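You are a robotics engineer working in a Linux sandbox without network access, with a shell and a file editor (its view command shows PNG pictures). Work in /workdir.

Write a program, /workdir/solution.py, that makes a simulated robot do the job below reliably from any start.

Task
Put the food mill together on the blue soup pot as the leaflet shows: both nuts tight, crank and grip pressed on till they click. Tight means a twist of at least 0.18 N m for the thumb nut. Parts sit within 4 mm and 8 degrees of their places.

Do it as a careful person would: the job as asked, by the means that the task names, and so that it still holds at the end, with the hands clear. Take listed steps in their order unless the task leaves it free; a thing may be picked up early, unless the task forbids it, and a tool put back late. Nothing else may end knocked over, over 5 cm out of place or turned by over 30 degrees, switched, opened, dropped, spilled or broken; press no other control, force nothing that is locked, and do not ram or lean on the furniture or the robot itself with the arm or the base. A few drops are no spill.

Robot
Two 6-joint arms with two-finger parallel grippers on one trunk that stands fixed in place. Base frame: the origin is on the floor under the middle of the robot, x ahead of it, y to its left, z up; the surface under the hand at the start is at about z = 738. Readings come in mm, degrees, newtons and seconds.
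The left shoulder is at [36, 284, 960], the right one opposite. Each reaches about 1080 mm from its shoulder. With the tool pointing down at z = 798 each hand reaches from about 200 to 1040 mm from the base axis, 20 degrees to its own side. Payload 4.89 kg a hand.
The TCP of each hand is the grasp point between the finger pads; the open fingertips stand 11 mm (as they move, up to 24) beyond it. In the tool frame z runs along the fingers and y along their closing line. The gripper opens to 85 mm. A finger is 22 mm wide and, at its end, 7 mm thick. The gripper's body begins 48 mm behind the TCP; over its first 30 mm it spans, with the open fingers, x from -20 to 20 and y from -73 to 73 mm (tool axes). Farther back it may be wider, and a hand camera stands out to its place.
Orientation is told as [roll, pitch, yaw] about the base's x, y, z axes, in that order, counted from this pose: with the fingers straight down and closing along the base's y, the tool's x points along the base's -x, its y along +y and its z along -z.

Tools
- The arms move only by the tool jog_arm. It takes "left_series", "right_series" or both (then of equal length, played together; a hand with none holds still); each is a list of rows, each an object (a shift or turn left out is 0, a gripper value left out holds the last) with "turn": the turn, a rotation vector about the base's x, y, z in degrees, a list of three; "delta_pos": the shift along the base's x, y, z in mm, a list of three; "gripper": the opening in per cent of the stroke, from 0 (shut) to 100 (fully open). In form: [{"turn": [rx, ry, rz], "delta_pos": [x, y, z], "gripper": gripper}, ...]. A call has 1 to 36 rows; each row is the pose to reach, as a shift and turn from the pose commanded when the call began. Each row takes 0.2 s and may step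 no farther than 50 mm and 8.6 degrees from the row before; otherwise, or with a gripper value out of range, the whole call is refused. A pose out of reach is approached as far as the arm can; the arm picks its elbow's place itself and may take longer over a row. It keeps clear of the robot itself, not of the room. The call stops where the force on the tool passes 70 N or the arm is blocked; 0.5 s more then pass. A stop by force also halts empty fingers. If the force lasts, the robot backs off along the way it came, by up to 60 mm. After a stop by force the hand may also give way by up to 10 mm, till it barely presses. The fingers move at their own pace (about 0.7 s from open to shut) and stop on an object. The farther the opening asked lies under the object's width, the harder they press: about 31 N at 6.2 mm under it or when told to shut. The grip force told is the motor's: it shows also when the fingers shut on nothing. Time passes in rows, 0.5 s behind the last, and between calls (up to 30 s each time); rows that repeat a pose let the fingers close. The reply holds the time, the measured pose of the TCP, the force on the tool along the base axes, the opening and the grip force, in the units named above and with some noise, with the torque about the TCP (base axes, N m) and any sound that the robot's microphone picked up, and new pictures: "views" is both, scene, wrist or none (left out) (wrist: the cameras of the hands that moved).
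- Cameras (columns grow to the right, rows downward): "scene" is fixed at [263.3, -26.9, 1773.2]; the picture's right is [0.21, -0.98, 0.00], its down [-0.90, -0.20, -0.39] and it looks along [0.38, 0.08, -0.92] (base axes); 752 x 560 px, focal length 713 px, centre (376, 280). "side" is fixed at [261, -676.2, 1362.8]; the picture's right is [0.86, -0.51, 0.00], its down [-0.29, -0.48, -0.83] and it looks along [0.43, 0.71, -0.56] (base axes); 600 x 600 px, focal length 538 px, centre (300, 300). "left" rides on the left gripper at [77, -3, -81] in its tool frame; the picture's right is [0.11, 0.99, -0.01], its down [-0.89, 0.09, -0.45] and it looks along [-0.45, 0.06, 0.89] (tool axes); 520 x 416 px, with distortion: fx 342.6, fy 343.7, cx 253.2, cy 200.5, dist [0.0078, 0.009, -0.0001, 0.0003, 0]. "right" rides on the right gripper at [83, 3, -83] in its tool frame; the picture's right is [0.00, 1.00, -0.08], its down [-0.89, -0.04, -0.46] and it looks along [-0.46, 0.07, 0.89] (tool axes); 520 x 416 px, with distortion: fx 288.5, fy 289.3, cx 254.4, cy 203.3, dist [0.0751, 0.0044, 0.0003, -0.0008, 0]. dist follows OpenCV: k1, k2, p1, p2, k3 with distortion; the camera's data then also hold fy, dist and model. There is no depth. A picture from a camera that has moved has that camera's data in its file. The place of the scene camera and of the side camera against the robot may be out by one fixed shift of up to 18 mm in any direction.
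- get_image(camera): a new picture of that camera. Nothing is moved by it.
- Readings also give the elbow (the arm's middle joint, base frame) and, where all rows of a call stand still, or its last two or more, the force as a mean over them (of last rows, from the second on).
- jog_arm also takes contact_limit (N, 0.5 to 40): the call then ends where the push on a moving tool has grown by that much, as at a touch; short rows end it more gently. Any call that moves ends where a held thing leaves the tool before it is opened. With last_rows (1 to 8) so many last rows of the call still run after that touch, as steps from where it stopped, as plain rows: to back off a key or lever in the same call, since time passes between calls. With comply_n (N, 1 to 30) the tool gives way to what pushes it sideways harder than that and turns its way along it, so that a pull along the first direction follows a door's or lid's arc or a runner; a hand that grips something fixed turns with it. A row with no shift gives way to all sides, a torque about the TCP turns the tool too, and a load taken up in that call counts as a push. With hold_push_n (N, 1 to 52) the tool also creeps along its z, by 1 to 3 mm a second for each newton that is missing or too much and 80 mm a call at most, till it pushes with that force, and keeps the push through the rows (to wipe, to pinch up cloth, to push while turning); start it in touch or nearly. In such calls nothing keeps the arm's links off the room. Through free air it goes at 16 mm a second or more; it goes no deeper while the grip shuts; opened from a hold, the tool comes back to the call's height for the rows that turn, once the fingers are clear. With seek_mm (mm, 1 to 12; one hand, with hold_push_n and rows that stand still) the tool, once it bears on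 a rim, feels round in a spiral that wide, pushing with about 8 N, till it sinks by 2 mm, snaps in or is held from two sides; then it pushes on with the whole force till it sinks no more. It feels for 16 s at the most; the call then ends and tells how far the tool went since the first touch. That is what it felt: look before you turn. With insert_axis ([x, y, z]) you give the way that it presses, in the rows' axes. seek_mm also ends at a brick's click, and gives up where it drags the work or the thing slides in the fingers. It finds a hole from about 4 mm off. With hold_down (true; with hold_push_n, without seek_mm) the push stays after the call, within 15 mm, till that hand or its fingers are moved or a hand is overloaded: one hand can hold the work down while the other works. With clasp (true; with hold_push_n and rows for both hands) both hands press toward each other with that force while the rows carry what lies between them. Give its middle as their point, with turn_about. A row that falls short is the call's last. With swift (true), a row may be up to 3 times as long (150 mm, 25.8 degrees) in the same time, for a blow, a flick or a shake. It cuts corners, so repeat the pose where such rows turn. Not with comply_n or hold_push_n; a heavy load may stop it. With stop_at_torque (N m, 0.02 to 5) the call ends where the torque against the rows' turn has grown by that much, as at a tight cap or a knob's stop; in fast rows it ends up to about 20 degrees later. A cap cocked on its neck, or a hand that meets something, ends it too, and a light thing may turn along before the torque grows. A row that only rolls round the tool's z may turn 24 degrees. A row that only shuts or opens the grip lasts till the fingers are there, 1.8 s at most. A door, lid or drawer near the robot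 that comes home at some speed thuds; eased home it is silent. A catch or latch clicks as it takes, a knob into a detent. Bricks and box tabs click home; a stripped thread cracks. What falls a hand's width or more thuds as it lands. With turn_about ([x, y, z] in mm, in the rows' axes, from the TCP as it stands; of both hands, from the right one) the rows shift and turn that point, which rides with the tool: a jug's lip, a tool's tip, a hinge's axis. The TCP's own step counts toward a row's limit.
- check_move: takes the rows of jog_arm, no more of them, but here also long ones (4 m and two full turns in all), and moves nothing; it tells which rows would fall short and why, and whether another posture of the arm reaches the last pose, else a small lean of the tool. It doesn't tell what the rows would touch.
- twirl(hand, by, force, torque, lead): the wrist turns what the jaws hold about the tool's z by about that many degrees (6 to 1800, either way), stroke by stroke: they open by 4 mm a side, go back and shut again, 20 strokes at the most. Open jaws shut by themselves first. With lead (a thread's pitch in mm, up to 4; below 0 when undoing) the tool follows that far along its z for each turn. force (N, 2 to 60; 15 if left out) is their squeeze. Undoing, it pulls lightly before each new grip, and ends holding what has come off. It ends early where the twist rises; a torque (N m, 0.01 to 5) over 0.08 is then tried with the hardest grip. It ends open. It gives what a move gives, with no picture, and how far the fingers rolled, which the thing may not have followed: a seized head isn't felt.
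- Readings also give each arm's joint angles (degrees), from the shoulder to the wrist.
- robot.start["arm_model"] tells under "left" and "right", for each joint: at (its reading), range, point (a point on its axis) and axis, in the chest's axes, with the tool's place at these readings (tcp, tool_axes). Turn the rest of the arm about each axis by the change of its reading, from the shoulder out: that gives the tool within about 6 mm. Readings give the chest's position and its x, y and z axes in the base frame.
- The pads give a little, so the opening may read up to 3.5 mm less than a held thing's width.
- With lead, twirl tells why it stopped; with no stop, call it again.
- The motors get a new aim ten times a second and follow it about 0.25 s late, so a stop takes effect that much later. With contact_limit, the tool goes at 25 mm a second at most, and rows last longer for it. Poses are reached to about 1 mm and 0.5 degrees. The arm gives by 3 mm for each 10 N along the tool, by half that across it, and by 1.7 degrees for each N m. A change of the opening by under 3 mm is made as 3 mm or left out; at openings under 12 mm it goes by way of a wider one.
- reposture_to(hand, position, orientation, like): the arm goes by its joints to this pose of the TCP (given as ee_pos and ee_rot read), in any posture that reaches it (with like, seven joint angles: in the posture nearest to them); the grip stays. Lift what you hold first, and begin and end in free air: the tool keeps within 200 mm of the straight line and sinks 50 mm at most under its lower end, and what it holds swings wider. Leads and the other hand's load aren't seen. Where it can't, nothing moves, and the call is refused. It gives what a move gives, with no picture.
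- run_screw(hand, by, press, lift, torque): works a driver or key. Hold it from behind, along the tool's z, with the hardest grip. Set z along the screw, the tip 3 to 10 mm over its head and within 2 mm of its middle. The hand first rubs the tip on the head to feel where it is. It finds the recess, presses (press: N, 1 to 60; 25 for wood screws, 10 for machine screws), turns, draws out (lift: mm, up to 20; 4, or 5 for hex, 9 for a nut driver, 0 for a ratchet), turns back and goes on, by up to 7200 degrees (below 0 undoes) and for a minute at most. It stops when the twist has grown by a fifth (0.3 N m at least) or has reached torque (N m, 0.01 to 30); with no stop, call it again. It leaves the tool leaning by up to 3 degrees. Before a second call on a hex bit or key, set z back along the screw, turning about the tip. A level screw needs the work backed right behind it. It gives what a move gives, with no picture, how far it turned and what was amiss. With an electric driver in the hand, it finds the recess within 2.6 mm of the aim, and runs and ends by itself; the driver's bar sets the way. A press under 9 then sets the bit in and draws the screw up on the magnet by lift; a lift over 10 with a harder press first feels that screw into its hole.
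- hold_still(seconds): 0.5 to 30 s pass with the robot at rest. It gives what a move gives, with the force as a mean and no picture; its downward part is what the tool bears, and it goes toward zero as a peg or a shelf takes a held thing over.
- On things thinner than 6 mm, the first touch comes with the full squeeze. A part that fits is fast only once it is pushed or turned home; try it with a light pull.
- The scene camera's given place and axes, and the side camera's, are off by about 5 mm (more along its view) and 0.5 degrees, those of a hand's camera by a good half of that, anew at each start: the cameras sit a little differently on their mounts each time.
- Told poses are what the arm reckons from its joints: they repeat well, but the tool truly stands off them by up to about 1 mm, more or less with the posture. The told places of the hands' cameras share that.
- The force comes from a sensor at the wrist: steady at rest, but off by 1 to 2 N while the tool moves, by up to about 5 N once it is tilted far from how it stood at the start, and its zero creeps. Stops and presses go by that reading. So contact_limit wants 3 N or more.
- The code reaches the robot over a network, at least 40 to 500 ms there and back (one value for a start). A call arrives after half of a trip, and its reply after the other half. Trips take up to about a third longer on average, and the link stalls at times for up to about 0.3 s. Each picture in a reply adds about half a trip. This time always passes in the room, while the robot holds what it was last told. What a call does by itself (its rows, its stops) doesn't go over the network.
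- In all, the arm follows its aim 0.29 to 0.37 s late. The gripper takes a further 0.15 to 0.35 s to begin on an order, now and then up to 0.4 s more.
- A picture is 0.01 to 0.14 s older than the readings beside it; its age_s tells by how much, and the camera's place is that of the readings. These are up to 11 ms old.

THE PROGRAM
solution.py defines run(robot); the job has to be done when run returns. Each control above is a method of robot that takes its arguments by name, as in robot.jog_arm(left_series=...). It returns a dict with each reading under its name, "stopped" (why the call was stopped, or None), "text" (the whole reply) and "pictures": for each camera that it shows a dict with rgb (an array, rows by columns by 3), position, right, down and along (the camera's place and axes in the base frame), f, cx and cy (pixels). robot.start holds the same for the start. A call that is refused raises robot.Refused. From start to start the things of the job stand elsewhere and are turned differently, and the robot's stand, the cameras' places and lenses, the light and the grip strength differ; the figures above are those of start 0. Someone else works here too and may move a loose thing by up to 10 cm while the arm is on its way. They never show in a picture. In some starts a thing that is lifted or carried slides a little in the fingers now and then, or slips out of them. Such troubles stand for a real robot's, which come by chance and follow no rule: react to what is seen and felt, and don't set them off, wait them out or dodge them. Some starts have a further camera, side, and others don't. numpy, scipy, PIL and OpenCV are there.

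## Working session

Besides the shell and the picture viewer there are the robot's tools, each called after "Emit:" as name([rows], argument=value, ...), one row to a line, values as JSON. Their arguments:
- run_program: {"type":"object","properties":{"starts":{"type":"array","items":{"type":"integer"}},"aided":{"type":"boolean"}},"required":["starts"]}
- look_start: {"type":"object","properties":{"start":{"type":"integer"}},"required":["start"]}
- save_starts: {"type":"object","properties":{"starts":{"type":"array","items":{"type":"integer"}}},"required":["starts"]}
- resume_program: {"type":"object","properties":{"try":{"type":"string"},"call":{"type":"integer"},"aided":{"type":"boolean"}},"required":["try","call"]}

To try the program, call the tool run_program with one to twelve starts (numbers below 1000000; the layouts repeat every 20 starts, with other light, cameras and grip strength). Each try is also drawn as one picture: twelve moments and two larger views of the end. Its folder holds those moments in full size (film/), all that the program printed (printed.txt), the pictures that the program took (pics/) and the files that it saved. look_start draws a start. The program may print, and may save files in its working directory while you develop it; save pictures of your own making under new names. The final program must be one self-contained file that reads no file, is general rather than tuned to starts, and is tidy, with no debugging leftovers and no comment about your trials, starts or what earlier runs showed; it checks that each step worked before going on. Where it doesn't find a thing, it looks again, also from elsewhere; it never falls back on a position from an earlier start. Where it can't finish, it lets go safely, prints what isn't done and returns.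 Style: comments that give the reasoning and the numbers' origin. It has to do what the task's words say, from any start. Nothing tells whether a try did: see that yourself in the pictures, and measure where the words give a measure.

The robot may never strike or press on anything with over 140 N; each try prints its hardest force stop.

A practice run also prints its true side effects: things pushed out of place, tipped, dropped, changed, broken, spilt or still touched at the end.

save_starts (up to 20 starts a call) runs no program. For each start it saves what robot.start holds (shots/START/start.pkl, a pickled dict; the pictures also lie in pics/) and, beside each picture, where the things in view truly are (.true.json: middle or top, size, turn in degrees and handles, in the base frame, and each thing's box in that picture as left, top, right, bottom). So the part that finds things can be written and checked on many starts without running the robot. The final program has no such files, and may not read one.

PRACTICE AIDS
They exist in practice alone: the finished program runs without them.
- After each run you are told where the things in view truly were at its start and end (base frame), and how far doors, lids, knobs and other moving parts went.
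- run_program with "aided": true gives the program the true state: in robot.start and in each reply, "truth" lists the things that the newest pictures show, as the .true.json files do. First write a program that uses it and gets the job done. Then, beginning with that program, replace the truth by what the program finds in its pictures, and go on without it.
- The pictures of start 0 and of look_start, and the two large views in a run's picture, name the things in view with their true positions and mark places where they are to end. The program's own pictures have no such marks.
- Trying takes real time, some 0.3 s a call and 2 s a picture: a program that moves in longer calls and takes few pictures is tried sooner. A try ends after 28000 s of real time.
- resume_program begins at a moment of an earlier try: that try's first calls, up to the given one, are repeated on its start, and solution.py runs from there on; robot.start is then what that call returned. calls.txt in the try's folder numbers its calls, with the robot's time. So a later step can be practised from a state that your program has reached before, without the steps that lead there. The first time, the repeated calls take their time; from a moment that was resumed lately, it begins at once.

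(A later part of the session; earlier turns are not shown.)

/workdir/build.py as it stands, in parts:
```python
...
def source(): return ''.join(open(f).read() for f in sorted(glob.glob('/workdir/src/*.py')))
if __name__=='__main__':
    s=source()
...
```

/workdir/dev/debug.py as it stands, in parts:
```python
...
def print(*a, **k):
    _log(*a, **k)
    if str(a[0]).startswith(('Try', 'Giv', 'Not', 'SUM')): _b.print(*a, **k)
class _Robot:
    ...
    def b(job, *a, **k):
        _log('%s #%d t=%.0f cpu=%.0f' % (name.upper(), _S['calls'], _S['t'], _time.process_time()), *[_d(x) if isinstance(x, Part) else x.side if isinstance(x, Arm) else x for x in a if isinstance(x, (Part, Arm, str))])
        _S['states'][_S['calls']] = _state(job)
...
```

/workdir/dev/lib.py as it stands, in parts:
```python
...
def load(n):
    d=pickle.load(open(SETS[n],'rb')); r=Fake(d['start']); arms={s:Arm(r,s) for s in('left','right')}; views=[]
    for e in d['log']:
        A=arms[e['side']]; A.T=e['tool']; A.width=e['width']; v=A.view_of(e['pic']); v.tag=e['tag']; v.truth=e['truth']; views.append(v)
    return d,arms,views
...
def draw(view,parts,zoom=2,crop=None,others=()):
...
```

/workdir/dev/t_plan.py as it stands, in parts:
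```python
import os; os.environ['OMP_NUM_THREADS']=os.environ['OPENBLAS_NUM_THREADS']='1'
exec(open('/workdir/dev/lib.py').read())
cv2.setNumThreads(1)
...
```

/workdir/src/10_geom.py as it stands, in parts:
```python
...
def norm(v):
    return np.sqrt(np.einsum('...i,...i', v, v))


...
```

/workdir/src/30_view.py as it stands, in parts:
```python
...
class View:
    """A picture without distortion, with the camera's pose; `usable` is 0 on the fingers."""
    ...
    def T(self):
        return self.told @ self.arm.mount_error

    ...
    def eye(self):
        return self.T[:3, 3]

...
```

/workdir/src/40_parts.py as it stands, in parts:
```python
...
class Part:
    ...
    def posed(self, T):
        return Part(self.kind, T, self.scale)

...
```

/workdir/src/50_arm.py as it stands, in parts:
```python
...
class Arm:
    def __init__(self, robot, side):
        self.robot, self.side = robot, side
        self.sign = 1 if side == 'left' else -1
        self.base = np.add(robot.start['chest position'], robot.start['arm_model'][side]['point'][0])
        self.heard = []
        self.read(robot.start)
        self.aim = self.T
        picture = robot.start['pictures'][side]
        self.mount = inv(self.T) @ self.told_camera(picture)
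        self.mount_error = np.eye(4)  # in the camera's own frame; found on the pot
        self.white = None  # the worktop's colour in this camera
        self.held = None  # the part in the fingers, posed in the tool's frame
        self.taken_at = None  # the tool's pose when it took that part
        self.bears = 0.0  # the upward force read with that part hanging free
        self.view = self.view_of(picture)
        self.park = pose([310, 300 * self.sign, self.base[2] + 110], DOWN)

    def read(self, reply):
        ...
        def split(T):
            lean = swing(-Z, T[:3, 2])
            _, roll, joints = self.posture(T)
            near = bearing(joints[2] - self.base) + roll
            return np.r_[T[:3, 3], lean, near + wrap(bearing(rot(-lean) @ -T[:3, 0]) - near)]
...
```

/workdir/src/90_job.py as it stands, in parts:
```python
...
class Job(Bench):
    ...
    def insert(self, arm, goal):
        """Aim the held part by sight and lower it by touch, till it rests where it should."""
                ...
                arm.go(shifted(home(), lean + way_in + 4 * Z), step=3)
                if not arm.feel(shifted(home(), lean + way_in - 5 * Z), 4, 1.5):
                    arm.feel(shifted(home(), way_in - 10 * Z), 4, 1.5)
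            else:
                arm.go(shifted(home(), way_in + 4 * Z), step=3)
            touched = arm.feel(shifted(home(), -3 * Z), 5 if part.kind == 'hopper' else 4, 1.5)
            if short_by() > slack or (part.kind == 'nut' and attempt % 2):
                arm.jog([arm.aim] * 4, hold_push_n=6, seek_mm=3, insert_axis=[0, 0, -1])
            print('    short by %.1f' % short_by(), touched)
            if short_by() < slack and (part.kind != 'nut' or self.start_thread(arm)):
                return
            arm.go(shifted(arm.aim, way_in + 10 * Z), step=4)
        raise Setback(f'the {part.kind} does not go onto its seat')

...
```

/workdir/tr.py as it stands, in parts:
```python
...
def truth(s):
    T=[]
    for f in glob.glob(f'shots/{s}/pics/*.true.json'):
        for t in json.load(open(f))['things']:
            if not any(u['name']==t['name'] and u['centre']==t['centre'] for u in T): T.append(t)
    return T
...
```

```bash
cd /workdir && cat > dev/held.py <<'E'
"""python3 dev/held.py RUN... : the held part's true place in the tool frame against the believed one."""
import sys,pickle
sys.path.insert(0,'/workdir'); from build import source
exec(source()); np.set_printoptions(precision=1,suppress=True)
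def kind(t):
    return next((k for k in ('pot','hopper','disc','paddle','spring','bar','nut','grip','crank') if k in t['name']),None)
for r in sys.argv[1:]:
    d=pickle.load(open('/workdir/runs/%s/views.pkl'%r,'rb'))
    for v in d['views']:
        a=v['state']['arms'][v['side']=='right']
        if not a['held']: continue
        p=Part(*a['held']); p=p.posed(v['tool']@p.T)
        ts=[t for t in v['truth'] if kind(t)==p.kind]
        if not ts: continue
        t=min(ts,key=lambda t:norm(t['centre']-p.centre))
        e=(t['centre']-p.centre)
        if norm(e)>2.2 or abs(t['tilt']-p.tilt)>4: print(r[4:],v['call'],p.kind,'err tool',e@v['tool'][:3,:3],'tilt',t['tilt'],'%.0f'%p.tilt)
E
python3 dev/held.py $(cd runs; ls -d 014_*) | awk '{k=$1" "$3; c[k]++; if(c[k]<=2)print}' | head -50; for s in 2 7 11 12; do echo == $s; grep -B3 "held thing left" runs/014_start$s/log.txt | grep -v Trying | cut -c1-200; done
```

```text
start0 96 disc err tool [0.4 0.9 2.2] tilt 0 0
start0 98 disc err tool [0.8 1.2 2.2] tilt 1 1
start0 375 crank err tool [ 2.1 -0.3  1.3] tilt 0 1
start10 100 disc err tool [ 1.6  1.8 -0.3] tilt 1 0
start10 128 paddle err tool [-0.6  0.9  3.1] tilt 0 1
start10 130 paddle err tool [-1.1  0.5  3.2] tilt 1 0
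start10 182 spring err tool [ 1.9  1.1 -0.8] tilt 1 4
start10 184 spring err tool [ 1.8  1.2 -0.4] tilt 4 1
start10 364 nut err tool [ 1.4  1.5 -0.9] tilt 1 0
start10 403 nut err tool [ 1.9  1.1 -1.2] tilt 4 3
start11 163 spring err tool [ 1.6 -0.3 -2. ] tilt 1 2
start11 233 bar err tool [-3.1 -0.7 32.5] tilt 0 27
start11 235 bar err tool [ 58.3 106.6  32.6] tilt 0 26
start12 63 hopper err tool [-0.8  2.2  1.5] tilt 4 2
start12 65 hopper err tool [-1.   3.   1.6] tilt 3 1
start2 67 hopper err tool [-2.6 -0.9 -1.9] tilt 3 2
start2 69 hopper err tool [-6.2 -1.6  0.8] tilt 4 4
start2 387 nut err tool [ 1.6 -0.2 -2.4] tilt 0 2
start2 401 nut err tool [ 1.9  0.1 -2.3] tilt 1 1
start4 66 hopper err tool [-1.3 -1.3  1.6] tilt 0 0
start4 68 hopper err tool [-1.  -1.7  1.6] tilt 0 0
start4 436 grip err tool [-0.4 -0.3  0. ] tilt 83 79
start4 442 grip err tool [-0.1  0.2  0.2] tilt 5 0
start6 426 grip err tool [ 0.4  0.2 -0. ] tilt 81 77
start6 428 grip err tool [-0.4 -0.1  0. ] tilt 5 1
start7 65 hopper err tool [ 1.4 -1.3  2.2] tilt 0 1
start7 67 hopper err tool [ 1.  -1.6  2. ] tilt 0 1
start7 317 nut err tool [ 2.2 -0.3 -0.7] tilt 0 1
start7 323 nut err tool [ 2.3  0.1 -0.9] tilt 2 0
start7 383 crank err tool [ 2.1  0.7 -0.2] tilt 0 2
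start7 446 grip err tool [ 0.3 -0.8  1.3] tilt 7 2
start7 448 grip err tool [-0.1 -1.   1.7] tilt 7 2
start8 161 spring err tool [ 3.6  0.1 -1.1] tilt 0 2
start8 163 spring err tool [ 4.   0.5 -1.2] tilt 2 1
start8 368 crank err tool [2.1 0.5 0.5] tilt 0 0
start8 420 grip err tool [ 2.4 -1.1 -2.7] tilt 81 77
start8 422 grip err tool [ 2.5  0.2 -2.1] tilt 4 2
== 2
      #195 jog_arm {'contact_limit': 5} ->   pos [613.7, -149.6, 783.0] F [0.5, -0.3, -0.2] w 38.8 
    held #199 bar shift [-0.1 -0.2  0. ] turn [-0.   0.1  0.1] sup 0.98/0.52
INSERT #199 t=0 cpu=55 right
      #200 jog_arm {} -> stopped in row 6 (right hand): the held thing left the tool; the comma thud pos [630.6, -94.2, 930.6] F [0.6, -0.7, -0.6] w 0.0 {'stopped in row 6 (right hand)': 'the held thi
--
      #219 jog_arm {'contact_limit': 5} ->   pos [617.5, -134.7, 783.2] F [0.3, -0.4, 0.4] w 39.2 
    held #223 bar shift [-0.2 -0.1 -0. ] turn [-0.   0.5  0.1] sup 0.98/0.52
INSERT #223 t=0 cpu=58 right
      #224 jog_arm {} -> stopped in row 3 (right hand): the held thing left the tool; the comma  pos [617.3, -134.8, 911.7] F [0.8, -0.2, -0.9] w 0.0 {'stopped in row 3 (right hand)': 'the held thing 
== 7
      #225 jog_arm {'contact_limit': 5} ->   pos [568.7, -202.4, 778.4] F [-0.2, 0.1, 0.6] w 39.2 
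    held #229 nut shift [ 0.1  0.1 -0. ] turn [-0.1 -0.5 -0. ] sup 0.89/0.71
INSERT #229 t=0 cpu=59 right
      #230 jog_arm {} -> stopped in row 5 (right hand): the held thing left the tool; the comma thud pos [591.3, -167.6, 922.8] F [-0.5, 0.2, 0.1] w 0.0 {'stopped in row 5 (right hand)': 'the held thi
--
      #548 jog_arm {'contact_limit': 5} ->   pos [613.8, 262.9, 782.3] F [1.4, -0.4, 0.3] w 40.5 
    held #552 grip shift [ 0.1  0.6 -0. ] turn [-0.2  1.8  0.4] sup 0.74/0.79
INSERT #552 t=0 cpu=123 right
      #553 jog_arm {} -> stopped in row 32 (right hand): the held thing left the tool; the comm thud, thud pos [578.7, -587.0, 1104.8] F [-0.5, 0.7, 0.2] w 0.0 {'stopped in row 32 (right hand)': 'the 
== 11
      #191 jog_arm {'contact_limit': 5} ->   pos [799.3, -208.2, 771.5] F [0.4, 0.1, 0.3] w 39.2 
    held #195 bar shift [-0. -0. -0.] turn [ 0.  -0.2  0.1] sup 0.95/0.51
INSERT #195 t=0 cpu=51 right
      #196 jog_arm {} -> stopped in row 6 (right hand): the held thing left the tool; the comma thud pos [793.8, -143.5, 919.1] F [-0.6, 0.4, 1.0] w 0.0 {'stopped in row 6 (right hand)': 'the held thi
== 12
      #358 jog_arm {'contact_limit': 5} ->   pos [807.4, -245.2, 771.9] F [-0.7, -0.3, 1.4] w 35.2 
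    held #362 crank shift [-0.  -0.3 -0.1] turn [ 0.3  0.3 -0.6] sup 0.76/0.82
INSERT #362 t=0 cpu=66 right
      #363 jog_arm {} -> stopped in row 8 (right hand): the held thing left the tool; the comma thud pos [762.3, -113.3, 912.5] F [-1.2, -1.0, 1.1] w 0.0 {'stopped in row 8 (right hand)': 'the held th
```

```bash
cd /workdir && cat > dev/room.py <<'E'
import sys,pickle,numpy as np
sys.path.insert(0,'/workdir'); from tr import truth
np.set_printoptions(precision=2,suppress=True)
for r in sys.argv[1:]:
    d=pickle.load(open('/workdir/runs/%s/views.pkl'%r,'rb')); t,w,p=d['views'][-1]['state']['room']
    L=[x for v in d['views'] for x in v['truth'] if 'leaflet' in x['name']]+[x for x in truth(int(r.split('start')[1])%20) if 'leaflet' in x['name']]
    print(r,'%.1f'%t,[(a.round(),b[:2]) for a,b in w],len(p) and p.mean(0).round(),L and (L[0]['centre'],L[0]['yaw']))
E
python3 dev/room.py $(cd runs; ls -d 014_*) | sed 's/array//g'; for s in 0 4 5 6 7 8 10 12; do echo == $s; grep -E "pull|turns|short by" runs/014_start$s/log.txt | sed 's/    pull//; s/ z [0-9.]*//; s/    short by/|/; s/True//' | tr '\n' ' '; echo; done
```

```text
014_start0 737.9 [(([703., 652., 738.]), ([-0.1, -1. ])), (([1058.,  238., 1008.]), ([-1.  ,  0.06]))] [964.  29. 873.] ([974.0, 5.0, 861.0], -94.0)
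014_start1 747.1 [(([618., 617., 747.]), ([ 0.03, -1.  ])), (([1205.,  297., 1017.]), ([-1.  , -0.04]))] [1133.   80.  882.] ([1150.0, 57.0, 875.0], -88.0)
014_start10 747.2 [(([701., 536., 747.]), ([-0.11, -0.99])), (([1081.,  116., 1017.]), ([-0.99,  0.12]))] [979. -84. 882.] ([998.0, -104.0, 879.0], -97.0)
014_start11 737.1 [(([689., 697., 737.]), ([-0.07, -1.  ])), (([1125., -143., 1007.]), ([-1.  ,  0.07]))] [1064.   77.  872.] ([1081.0, 63.0, 867.0], -94.0)
014_start12 735.6 [(([646., 660., 735.]), ([-0.01, -1.  ])), (([1010., -183., 1006.]), ([-1.  ,  0.01]))] [934.  33. 871.] ([949.0, 14.0, 862.0], -90.0)
014_start2 748.4 [(([634., 694., 748.]), ([ 0.01, -1.  ])), (([ 986., -102., 1018.]), ([-1.  , -0.02]))] [904. 106. 883.] ([921.0, 96.0, 873.0], -89.0)
014_start3 742.9 [(([694., 621., 742.]), ([-0.09, -1.  ])), (([1079., -207., 1013.]), ([-1.  ,  0.08]))] [1019.    9.  878.] ([1040.0, -12.0, 876.0], -95.0)
014_start4 732.2 [(([645., 576., 733.]), ([-0.01, -1.  ])), (([1019., -240., 1002.]), ([-1.  ,  0.03]))] [949. -28. 867.] ([969.0, -50.0, 864.0], -92.0)
014_start5 732.7 [(([634., 728., 732.]), ([ 0.01, -1.  ])), (([ 970.,  -70., 1003.]), ([-1.  , -0.04]))] [883. 137. 868.] ([897.0, 125.0, 857.0], -88.0)
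014_start6 732.7 [(([570., 665., 733.]), ([ 0.1 , -0.99])), (([1006.,  376., 1003.]), ([-0.99, -0.12]))] [956. 158. 868.] ([976.0, 148.0, 856.0], -84.0)
014_start7 742.2 [(([709., 603., 742.]), ([-0.11, -0.99])), (([1025., -303., 1012.]), ([-0.99,  0.11]))] [973. -81. 877.] ([987.0, -103.0, 870.0], -96.0)
014_start8 733.2 [(([682., 535., 733.]), ([-0.08, -1.  ])), (([1059., -298., 1003.]), ([-1.  ,  0.08]))] [1002.  -77.  868.] ([1018.0, -95.0, 860.0], -94.0)
== 0
| 0.3  | -0.8  | 2.4  | 0.0  | 1.9  | 2.8   -3.7  -1.7  0.1  1.4 0.12 0.10 0.22 0.28 turns 6 | 2.3   -4.0  -0.9  1.7 0.13 0.21 0.19 0.27 turns 6 | 1.1  | 0.0  
== 4
| 2.6  | 1.2  | 1.4  | 0.9  | 0.8  | 2.9   -1.2  -0.4  -0.1  -0.1  0.1 | 1.0   -2.3  -0.3  1.3 0.00 0.10 0.22 0.26 turns 6 | -0.3   -3.6  -1.0  1.6 0.16 0.12 0.23 0.24 0.28 turns 6 | 0.4  | 1.0  
== 5
| 1.9  | 1.5  | 1.3  | 0.4  | 1.3  | 0.5   -3.7  -1.1  1.4 0.14 0.19 0.23 0.27 turns 5 | 2.4   -1.3  1.3 0.12 0.11 0.08 0.15 0.16 0.23 0.22 0.32 turns 5 | 1.4  | 0.9  
== 6
| 2.4  | 1.5  | 1.2  | 2.1  | 0.5  | 0.4   -1.0  1.7 0.37 turns 4 | -0.5   -1.3  1.5 0.08 0.14 0.17 0.20 0.25 0.26 turns 4 | 1.2  | 0.1  
== 7
| 1.8  | 1.8  | 1.4  | 1.3  | 1.4  | -0.8 False  -3.6  1.7 0.18 0.26 turns 4 | -1.6 False  -1.9  -2.0  0.3  1.6 0.18 0.28 turns 4 | 1.7  | 6.7  | 11.1  | 21.7  
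== 8
| 0.9  | 1.9  | 1.6  | -0.3  | 1.5  | 1.4   -2.8  -0.8  2.1 0.10 0.11 0.22 0.17 0.23 0.27 turns 6 | 2.0   -4.6  -1.4  1.2 0.16 0.22 0.27 turns 6 | 1.7  | -2.4  
== 10
| 2.1  | 1.0  | 4.8  | 3.9  | 3.2  | 0.4  | 0.8  | 0.1   -1.1  1.3 0.11 0.21 0.22 0.31 turns 4 | -1.3 False  -1.5  -0.3  0.2  0.1  0.2 | -2.2 False  -4.2  -0.8  0.0  0.0  0.1 | -1.8 False  -3.0  -0.5  0.2  0.3  0.2 | -9.0   -2.8  -0.8  0.3  0.2  0.3 
== 12
| 2.5  | 1.2  | 1.1  | 0.5  | 0.9  | 1.1   -0.4  2.4 0.20 0.19 0.26 turns 4 | -0.7   -4.9  -4.0  -1.5  1.0  2.3 0.13 0.25 0.27 turns 4 
```

```bash
cd /workdir && sed -n '/^PLACE.*disc/,$p' runs/014_start3/log.txt | head -12 | cut -c1-150; grep -E "search|calib" runs/014_start3/log.txt | head -14 | cut -c1-120; echo; tac runs/014_start10/log.txt | sed '/turns 4/q' | tac | grep -v plan | sed -n '3,36p' | cut -c1-170 | sed "s/{'stopped in.*//; s/jog_arm //"
```

```text
PLACE #153 t=369 cpu=83 disc
LOCATE #153 t=369 cpu=83 disc[1091.6 -437.7  770.6] y-15.3 t137.3
    follow #156 disc False d [0. 0. 0.] [0. 0. 0.] 0.38/1.00
    search disc 1 0.29 disc[1093.2 -221.7  750.9] y-121.7 t5.1
    inspect disc[1092.  -424.6  769.4] y-39.7 t140.2 0.61
    plan None
RELAY #160 t=0 cpu=85 disc[1092.  -424.6  769.4] y-39.7 t140.2
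    plan None
    plan None
    plan None
    plan None
    plan None
    search pot 8 0.68 pot[788.4  24.  743.9] y74.5 t0.6
    calib pot[791.3  25.  742.5] y74.1 t0.1 s 0.9458 [ 3.2  0.5 -1.6] 0.79
    calib pot[790.7  24.9 743.4] y74.3 t0.1 s 0.9391 [-0.2  1.7 -0. ] 0.83
    search hopper 8 0.71 hopper[827.6 329.4 752.3] y162.7 t0.1
    search bar 8 0.83 bar[ 718.2 -241.1  751.3] y99.5 t0.1
    search paddle 8 0.66 paddle[ 832.4 -175.4  743.5] y-83.0 t5.2
    search disc 8 0.51 disc[ 905.  -365.   745.6] y-124.6 t6.4
    search crank 8 0.75 crank[ 618.6 -164.1  750.6] y-61.0 t0.0
    search grip 8 0.55 grip[615.5 252.8 761.9] y-103.3 t81.0
    search spring 8 0.71 spring[652.1 374.9 753. ] y-20.5 t0.0
    search nut 8 0.83 nut[ 656.5 -379.6  741.3] y-32.8 t0.0
    search nut 8 0.78 nut[ 672.  -337.2  750.3] y-24.4 t0.0
    search disc 0 0.00 None
    search disc 0 0.00 None

The nut is on.
PLACE #300 t=754 cpu=65 nut
DRAW_NEARER #300 t=754 cpu=65
LOCATE #300 t=754 cpu=65 nut[ 741.7 -487.8  746.5] y-16.6 t0.0
    inspect nut[ 742.8 -488.   746.8] y-23.1 t2.8 0.89
TAKE #306 t=0 cpu=66 right nut[ 742.8 -488.   746.8] y-23.1 t2.8
    follow #308 nut True d [-0.1  0.  -0. ] [ 0.  0. -0.] 0.90/1.00
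      #310 {'contact_limit': 5} ->   pos [741.4, -487.3, 773.5] F [0.5, 0.0, 0.1] w 38.2 
    held #314 nut shift [0.1 0.1 0. ] turn [ 0.   3.8 -0. ] sup 0.87/0.70
INSERT #314 t=0 cpu=67 right
    held #316 nut shift [ 0.2 -0.3  0. ] turn [ 0.   1.9 -0. ] sup 0.80/0.70
    held #318 nut shift [ 0.1 -0.   0. ] turn [ 0.   0.1 -0. ] sup 0.90/0.69
    follow #318 hopper True d [ 0.7 -1.6  0. ] [-0.  -0.   2.2] 0.72/0.52 0.80/0.41
    held #320 nut shift [-0.3  0.1 -0. ] turn [ 0.  0. -0.] sup 0.76/0.70
    follow #320 hopper True d [0.  0.3 0. ] [-0.  -0.   0.3] 0.78/0.36
      #322 {'contact_limit': 4} ->   pos [872.1, -41.8, 888.5] F [0.4, -0.3, 2.4] w 25.6 
    short by -1.3 False
      #323 {'hold_push_n': 4} ->   pos [873.1, -39.5, 887.6] F [1.1, 1.0, 4.2] w 25.6 
    pull -1.5 z 887.6
    pull -0.3 z 888.4
    pull 0.2 z 889.1
    pull 0.1 z 890.2
    pull 0.2 z 891.1
    held #331 nut shift [ 0.5 -0.2  0. ] turn [ 0.  -0.9 -0. ] sup 0.75/0.69
    held #333 nut shift [0.3 0.  0. ] turn [ 0.  -0.1 -0. ] sup 0.86/0.69
    follow #333 hopper True d [-0.4 -0.5  0. ] [-0.  -0.  -0.6] 0.73/0.50 0.81/0.42
    held #335 nut shift [-0.3 -0.1 -0. ] turn [ 0.  -0.9 -0. ] sup 0.76/0.69
    follow #335 hopper True d [0.1 0.  0. ] [-0.  -0.   0.3] 0.75/0.36
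      #337 {'contact_limit': 4} ->   pos [872.2, -42.1, 888.4] F [0.3, 0.1, 2.7] w 25.6 
      #338 {'hold_push_n': 6, 'seek_mm': 3, 'insert_axis': [0, 0, -1]} ->   pos [875.4, -42.3, 887.7] F [0.2, 2.4, 4.8] w 25.6 {'the right tool went since the fir
    short by -2.2 False
      #339 {'hold_push_n': 4} ->   pos [876.3, -43.4, 887.5] F [1.8, 1.3, 4.0] w 25.6 
    pull -4.2 z 887.5
    pull -0.8 z 887.5
```

```bash
cd /workdir && cat > dev/tv.py <<'E'
"""python3 dev/tv.py RUN FROM TO kinds... : truth and belief per look; draws the views to /tmp/v.png"""
import sys,pickle
exec(open('/workdir/dev/lib.py').read()); np.set_printoptions(precision=1,suppress=True)
def views_of(run):
    d=pickle.load(open('/workdir/runs/%s/views.pkl'%run,'rb')); out=[]
    last=d['views'][-1]['state']['arms']
    for v in d['views']:
        a=v['state']['arms'][v['side']=='right']; l=last[v['side']=='right']
        arm=type('A',(),dict(mount_error=l['mount_error'],white=l['white'],side=v['side']))
        im=cv2.imdecode(v['png'],-1); w=View(im[...,:3].copy(),im[...,3].copy(),v['K'],v['told'],arm)
        w.call,w.truth,w.tool,w.state,w.width=v['call'],v['truth'],v['tool'],v['state'],v['width']
        w.parts=[Part(*p) for p in v['state']['built']+v['state']['loose']]
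        w.held=a['held'] and Part(a['held'][0],v['tool']@a['held'][1],a['held'][2])
        out.append(w)
    return out
if __name__=='__main__':
    V=[v for v in views_of(sys.argv[1]) if int(sys.argv[2])<=v.call<=int(sys.argv[3])]; ims=[]
    for v in V:
        if sys.argv[4:]: print(v.call,v.arm.side[0],v.tool[:3,3].round(),*['%s%s y%d t%d'%(kind(t),np.int32(t['centre']),t['yaw'],t['tilt']) for t in v.truth if kind(t) in sys.argv[4:]])
        im=draw(v,v.parts+([v.held] if v.held else []),1).copy(); cv2.putText(im,str(v.call),(5,20),0,.7,(255,255,0),2); ims.append(im)
    ims=ims[:9]; c=min(3,len(ims)) if len(ims)!=4 else 2; ims+=[ims[0]*0]*(-len(ims)%c)
    cv2.imwrite('/tmp/v.png',np.vstack([np.hstack(ims[i:i+c]) for i in range(0,len(ims),c)])[...,::-1])
E
sed -n 1,14p dev/lib.py | cut -c1-200; python3 dev/tv.py 014_start10 316 417 hopper nut pot | cut -c1-220;  sed -n '/#339/,$p' runs/014_start10/log.txt | grep -E "^ +#|^[A-Z]" | cut -c1-150 | sed "s/{'stopped in.*//; s/jog_arm //; s/, 'insert_axis': .0, 0, -1.//" | head -30
```

```text
import glob,pickle,sys,time,os
for _f in sorted(glob.glob('/workdir/src/*.py')): exec(compile(open(_f).read(),_f,'exec'))
np.set_printoptions(precision=2,suppress=True,linewidth=180)
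CEN=dict(pot=(0,0,38),hopper=(0,-31,39),disc=(0,0,10.5),paddle=(0,0,43),spring=(0,0,13.5),bar=(0,0,5),nut=(0,0,7.5),crank=(27,0,12.5),grip=(0,0,20))
SETS={int(p.split('start')[1].split('/')[0]):p for p in sorted(glob.glob('/workdir/runs/009_*/log.pkl')+glob.glob('/workdir/runs/010_*/log.pkl'))}
class Fake:
    def __init__(s,start): s.start=start
def load(n):
    d=pickle.load(open(SETS[n],'rb')); r=Fake(d['start']); arms={s:Arm(r,s) for s in('left','right')}; views=[]
    for e in d['log']:
        A=arms[e['side']]; A.T=e['tool']; A.width=e['width']; v=A.view_of(e['pic']); v.tag=e['tag']; v.truth=e['truth']; views.append(v)
    return d,arms,views
def kind(t): return t['name'].split()[-1]
def scale_of(truth): return [t for t in truth if kind(t)=='bar'][0]['size'][0]/212
316 r [843. -44. 920.] pot[790 -69 783] y-162 t0 hopper[783 -41 828] y-166 t0 nut[844 -43 900] y70 t1 nut[705 -91 865] y61 t0
318 r [ 844. -164.  920.] pot[790 -69 783] y-162 t0 hopper[783 -41 828] y-166 t0 nut[ 844 -163  900] y70 t1 nut[705 -91 865] y61 t0
320 r [872. -42. 902.] pot[790 -69 783] y-162 t0 hopper[783 -41 828] y-166 t0 nut[873 -40 882] y72 t3 nut[705 -91 865] y61 t0
331 r [843. -42. 920.] pot[790 -69 783] y-162 t0 hopper[783 -41 828] y-167 t0 nut[844 -40 900] y73 t4 nut[705 -91 865] y61 t0
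333 r [ 843. -162.  919.] pot[790 -69 783] y-162 t0 hopper[783 -41 828] y-167 t0 nut[ 843 -161  900] y73 t4 nut[705 -91 865] y61 t0
335 r [873. -43. 902.] pot[790 -69 783] y-162 t0 hopper[783 -41 828] y-167 t0 nut[874 -42 882] y72 t3 nut[705 -91 865] y61 t0
347 r [843. -42. 919.] pot[790 -69 783] y-162 t0 hopper[785 -39 828] y-170 t0 nut[843 -41 900] y66 t3 nut[705 -85 865] y58 t0
349 r [ 843. -162.  919.] pot[790 -69 783] y-162 t0 hopper[785 -39 828] y-170 t0 nut[ 843 -161  900] y66 t3 nut[705 -85 865] y58 t0
351 r [876. -43. 901.] pot[790 -69 783] y-162 t0 hopper[785 -39 828] y-170 t0 nut[875 -42 883] y65 t1 nut[705 -85 865] y58 t0
362 r [845. -44. 919.] pot[790 -69 783] y-162 t0 hopper[784 -39 828] y-170 t0 nut[844 -44 900] y64 t1 nut[703 -85 865] y58 t0
364 r [ 845. -165.  919.] pot[790 -69 783] y-162 t0 hopper[784 -39 828] y-170 t0 nut[ 844 -164  900] y64 t1 nut[703 -85 865] y58 t0
366 r [875. -44. 901.] pot[790 -69 783] y-162 t0 hopper[784 -39 828] y-170 t0 nut[874 -43 878] y62 t0 nut[703 -85 865] y58 t0
385 r [806. -71. 988.] pot[790 -69 783] y-162 t0 hopper[785 -42 828] y-173 t0 nut[ 742 -488  754] y22 t0 nut[702 -83 865] y55 t0
387 r [ 756. -487.  962.] pot[790 -69 783] y-162 t0 hopper[785 -42 828] y-173 t0 nut[ 742 -488  754] y22 t0 nut[702 -83 865] y55 t0
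389 r [ 769. -513.  815.] pot[790 -69 783] y-162 t0 hopper[785 -42 828] y-173 t0 nut[ 742 -488  754] y22 t0 nut[702 -83 865] y55 t0
391 r [ 756. -506.  822.] pot[790 -69 783] y-162 t0 hopper[785 -42 828] y-173 t0 nut[ 742 -488  754] y22 t0 nut[702 -83 865] y55 t0
393 r [ 739. -487.  817.] pot[790 -69 783] y-162 t0 hopper[785 -42 828] y-173 t0 nut[ 742 -488  754] y22 t0 nut[702 -83 865] y55 t0
399 r [ 741. -489.  798.] pot[790 -69 783] y-162 t0 hopper[785 -42 828] y-173 t0 nut[ 742 -489  779] y22 t0 nut[702 -83 865] y55 t0
401 r [841. -47. 916.] pot[790 -69 783] y-162 t0 hopper[785 -42 828] y-173 t0 nut[841 -46 897] y62 t4 nut[702 -83 865] y55 t0
403 r [ 842. -168.  915.] pot[790 -69 783] y-162 t0 hopper[785 -42 828] y-173 t0 nut[ 841 -167  897] y62 t4 nut[702 -83 865] y55 t0
405 r [871. -40. 892.] pot[790 -69 783] y-162 t0 hopper[785 -42 828] y-173 t0 nut[871 -39 874] y66 t1 nut[702 -83 865] y55 t0
407 r [810. -41. 908.] pot[790 -69 783] y-162 t0 hopper[785 -42 828] y-173 t0 nut[811 -40 890] y66 t1 nut[702 -83 865] y55 t0
409 r [ 871. -131.  909.] pot[790 -69 783] y-162 t0 hopper[785 -42 828] y-173 t0 nut[ 872 -130  891] y66 t5 nut[702 -83 865] y55 t0
411 r [873. -54. 898.] pot[790 -69 783] y-162 t0 hopper[785 -42 828] y-173 t0 nut[875 -53 880] y58 t1 nut[702 -83 865] y55 t0
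413 r [784. -54. 900.] pot[780 -71 783] y-162 t0 hopper[772 -40 828] y-170 t0 nut[785 -53 882] y58 t1 nut[690 -85 865] y57 t0
      #339 {'hold_push_n': 4} ->   pos [876.3, -43.4, 887.5] F [1.8, 1.3, 4.0] w 25.6 
      #353 {'contact_limit': 4} ->   pos [875.4, -43.8, 888.0] F [1.3, 0.0, 2.5] w 25.2 
      #354 {'hold_push_n': 4} ->   pos [876.7, -43.1, 887.9] F [0.5, -0.7, 3.0] w 25.2 
      #368 {'contact_limit': 4} -> stopped in row 7 (right hand): the force on the tool changed by as muc  pos [874.6, -44.2, 891.2] F [0.4, -
      #369 {'hold_push_n': 6, 'seek_mm': 3} -> stopped in row 4 (right hand): it sank and bears again, or is held f
      #370 {'hold_push_n': 4} ->   pos [872.4, -38.1, 883.6] F [1.0, 1.1, 4.1] w 24.8 
Trying again: the nut does not go onto its seat.
CLEAR_HANDS #376 t=904 cpu=69
PUT_DOWN #377 t=906 cpu=69 right
      #379 {'contact_limit': 3.5} -> stopped in row 14 (right hand): the force on the tool changed by as mu  pos [740.9, -488.2, 777.1] F [0.2
CHECK_MILL #383 t=921 cpu=69
PLACE #385 t=0 cpu=69 nut
DRAW_NEARER #385 t=0 cpu=69
LOCATE #385 t=0 cpu=69 nut[ 742.2 -489.   746.6] y-23.0 t3.0
TAKE #391 t=0 cpu=70 right nut[ 742.3 -489.6  746. ] y-23.9 t3.1
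      #395 {'contact_limit': 5} ->   pos [741.0, -488.8, 772.6] F [0.8, 0.0, 0.3] w 38.2 
INSERT #399 t=0 cpu=70 right
Trying again: the pot has been moved.
CLEAR_HANDS #413 t=0 cpu=82
PUT_DOWN #414 t=975 cpu=82 right
      #415 {} -> stopped in row 17 (right hand): the force on the tool passed its limit  pos [741.0, -487.7, 882.0] F [0.8, -2.6, 3.5] w 24.8 
Giving up: stopped in row 17 (right hand): the force on the tool passed its limit at 126 N (the readings are from after the stop); the commanded pose 
SUM done 6 calls 417 pics 119 cpu 82
```

View /tmp/v.png

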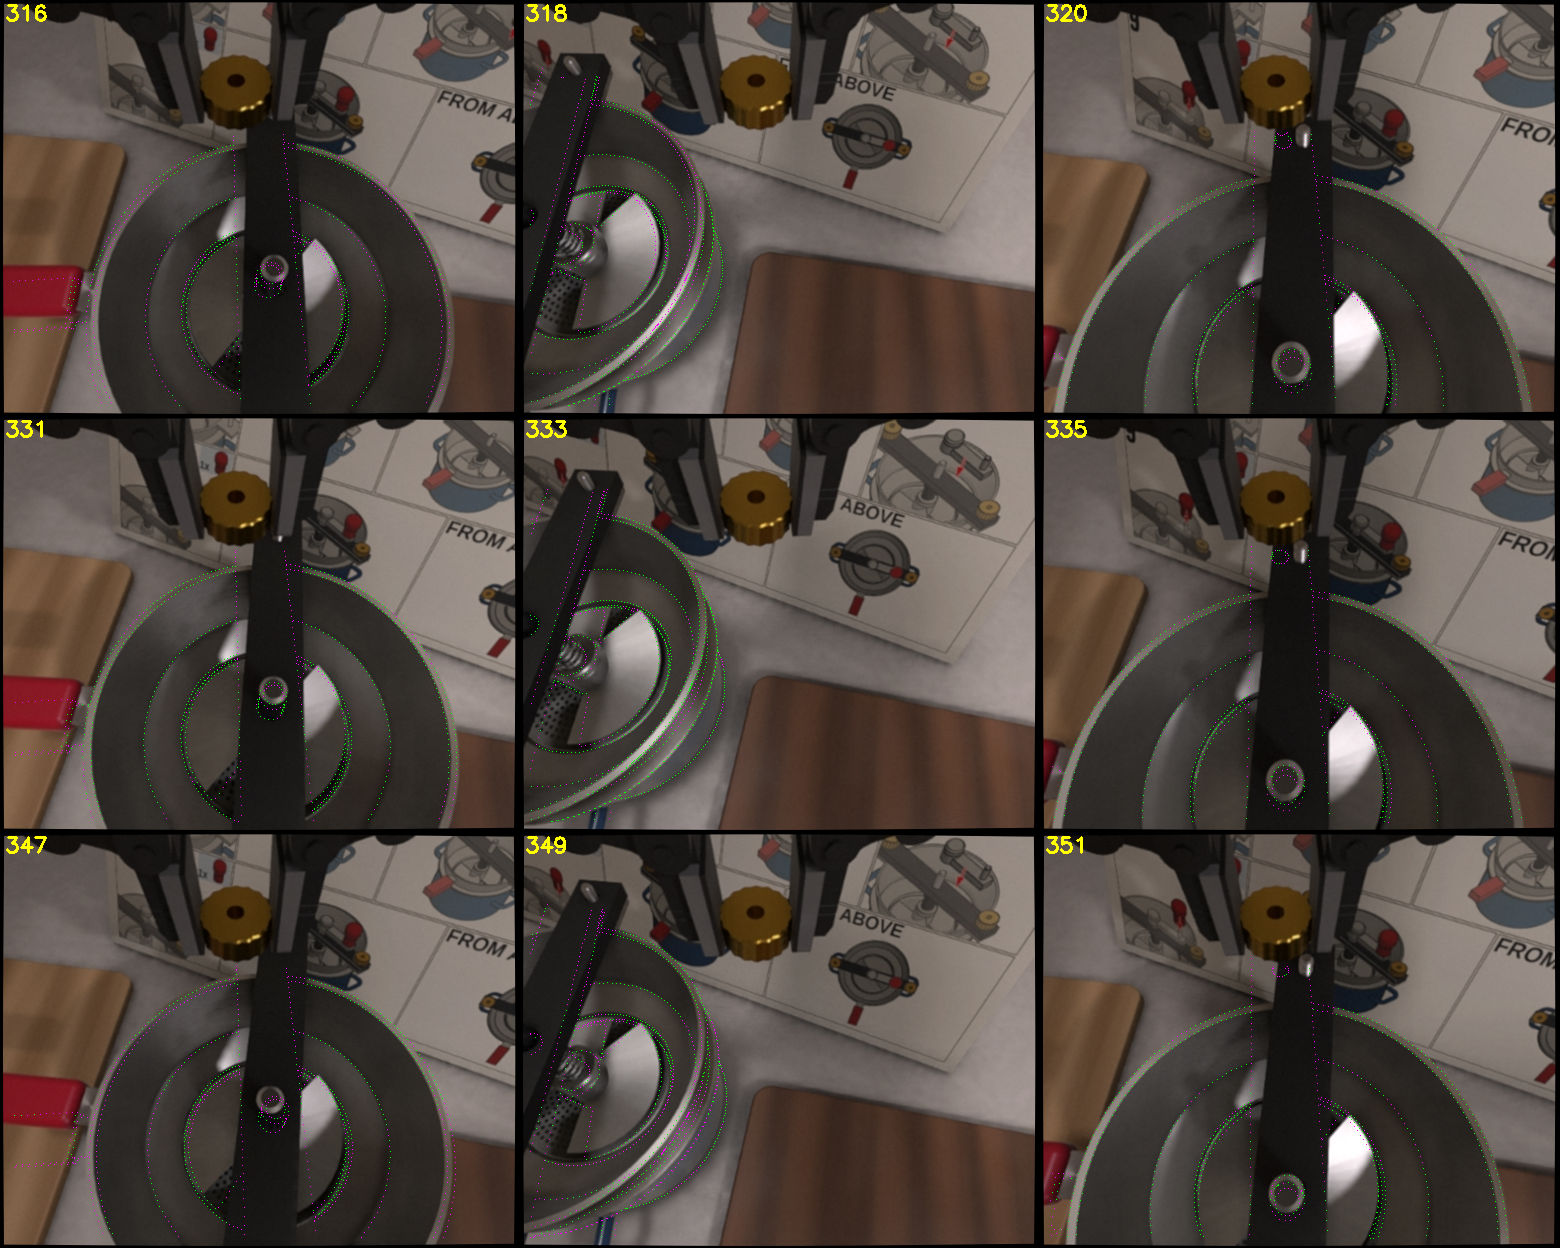

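```bash
cd /workdir && python3 -c "
import pickle,numpy as np
for s in (5,7,10,12,11,2):
    d=pickle.load(open('runs/014_start%d/views.pkl'%s,'rb')); T=d['views'][-1]['state']['built'][1][1]; print(s,'%.3g'%abs(T[:3,:3]@T[:3,:3].T-np.eye(3)).max())
"; sed -n '/#196 /,$p' runs/014_start11/log.txt | sed -n '3,60p' | cut -c1-140 | sed "s/{'stopped in.*//; s/jog_arm //; s/, 'insert_axis': .0, 0, -1.//; s/stopped in row \([0-9]*\) (.* hand)/\1/" | grep -v "^[A-Z_]* #.*[0-9]$" | head -42; python3 dev/tv.py 014_start11 219 250 hopper bar | cut -c1-220
```

```text
5 0.945
7 1.33e+03
10 0.422
12 6.12e-05
11 1.55e-08
2 26.2
    follow #204 hopper True d [0.3 0.1 0. ] [0. 0. 0.] 0.84/0.85
    follow #204 bar False d [0. 0. 0.] [0. 0. 0.] 0.06/0.69
    search bar 1 0.34 bar[791.  202.1 733.4] y160.2 t0.0
PLACE #204 t=0 cpu=53 bar
    follow #207 hopper True d [0. 0. 0.] [0. 0. 0.] 0.19/0.14
    follow #207 bar False d [0. 0. 0.] [0. 0. 0.] 0.17/1.00
    search bar 1 0.89 bar[ 797.8 -207.5  746.9] y19.8 t0.1
    inspect bar[ 798.  -207.6  747.1] y19.9 t0.1 0.92
    plan right cost 4 lean 0
    follow #213 bar True d [-0.2  0.  -0. ] [ 0.  -0.   0.1] 0.89/0.82
      #215 {'contact_limit': 5} ->   pos [798.3, -207.8, 771.8] F [0.0, 0.3, 0.3] w 39.2 
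    held #219 bar shift [-0.2 -0.1 -0. ] turn [-0.   0.5  0. ] sup 0.94/0.53
INSERT #219 t=0 cpu=55 right
    held #221 bar shift [-0.8  0.2  6.1] turn [ 0.  -0.6 -0. ] sup 0.93/0.60
    held #223 bar shift [-0.   0.1  0. ] turn [0.  0.1 0.1] sup 0.94/0.60
    follow #223 hopper True d [-0.1  0.7  0. ] [-0.   0.  -0.1] 0.81/0.49 0.78/0.34
    held #225 bar shift [ 0.1 -0.1  0. ] turn [ 0.  -0.1 -0. ] sup 0.93/0.59
    follow #225 hopper True d [ 0.  -0.4  0. ] [-0.  0. -0.] 0.86/0.49
      #227 {'contact_limit': 4} ->   pos [773.2, 77.1, 904.1] F [-0.6, -0.1, 0.3] w 26.7 
      #228 {'contact_limit': 4} -> 4: the force on the tool changed by as muc  pos [772.9, 76.4, 902.8] 
      #229 {'contact_limit': 4} -> 4: the force on the tool changed by as muc  pos [772.9, 76.4, 902.8] 
      #230 {'hold_push_n': 6, 'seek_mm': 3} ->   pos [771.5, 75.4, 903.2] F [0.5, 1.1, 6.2] w 0.0 {'the r
    short by 27.1 True
    held #233 bar shift [ 4.   0.9 14.3] turn [  0.  -26.5  -0.1] sup 0.42/0.42
    held #235 bar shift [ 0.1  0.3 -0. ] turn [-0.   0.1  0.3] sup 0.24/0.42
    follow #235 hopper True d [-0.1  0.1  0. ] [-0.  0.  0.] 0.84/0.55 0.57/0.39
    held #237 bar shift [ 0.  -0.3  0. ] turn [-0.  -0.4 -0.2] sup 0.05/0.42
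    follow #237 hopper True d [ 0.6 -0.   0. ] [0.  0.  0.1] 0.67/0.32
      #239 {'contact_limit': 4} ->   pos [728.1, 46.1, 914.6] F [0.6, 0.6, 1.7] w 0.0 
      #240 {'contact_limit': 4} ->   pos [728.3, 45.8, 913.0] F [0.8, 0.2, 1.3] w 0.0 
      #241 {'contact_limit': 4} ->   pos [730.4, 45.4, 908.6] F [0.4, 0.2, 1.4] w 0.0 
      #242 {'contact_limit': 4} ->   pos [730.2, 44.4, 907.7] F [0.6, 0.5, 1.7] w 0.0 
      #243 {'contact_limit': 4} ->   pos [734.8, 46.1, 889.1] F [1.0, 0.3, 1.8] w 0.0 
      #244 {'contact_limit': 4} ->   pos [736.7, 46.6, 881.8] F [0.3, 0.5, 1.6] w 0.0 
    short by -2.7 False
    follow #252 hopper True d [ 0.2 -0.1 -0. ] [-0.   0.  -0.2] 0.71/0.52 0.73/0.64
    confirm [0.83, 0.8] [0.7 0.6] [-1.4  1.2  0.7]
    built bar[772.9  76.6 845.3] y-16.4 t0.2 in pot bar[  1.9  -0.3 108.2] y-180.0 t0.2
The bar is on.
PLACE #254 t=555 cpu=57 nut
    inspect nut[ 637.  -248.2  746. ] y-152.5 t54.1 0.85
    plan left cost 19 lean 0
219 r [ 798. -208.  797.] hopper[783 107 825] y164 t0 bar[ 798 -208  777] y-160 t0
221 r [773.  75. 918.] hopper[783 107 825] y164 t0 bar[773  75 892] y164 t1
223 r [804. -45. 918.] hopper[783 107 825] y164 t0 bar[804 -45 893] y164 t1
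225 r [773.  76. 919.] hopper[783 107 825] y164 t0 bar[773  76 893] y164 t0
233 r [773.  76. 924.] hopper[783 107 825] y164 t0 bar[773  76 852] y164 t0
235 r [803. -45. 924.] hopper[783 107 825] y164 t0 bar[773  76 852] y164 t0
237 r [727.  44. 928.] hopper[783 107 825] y164 t0 bar[773  76 852] y164 t0
250 r [713.  43. 905.] hopper[783 107 825] y164 t0 bar[773  76 852] y164 t0
```

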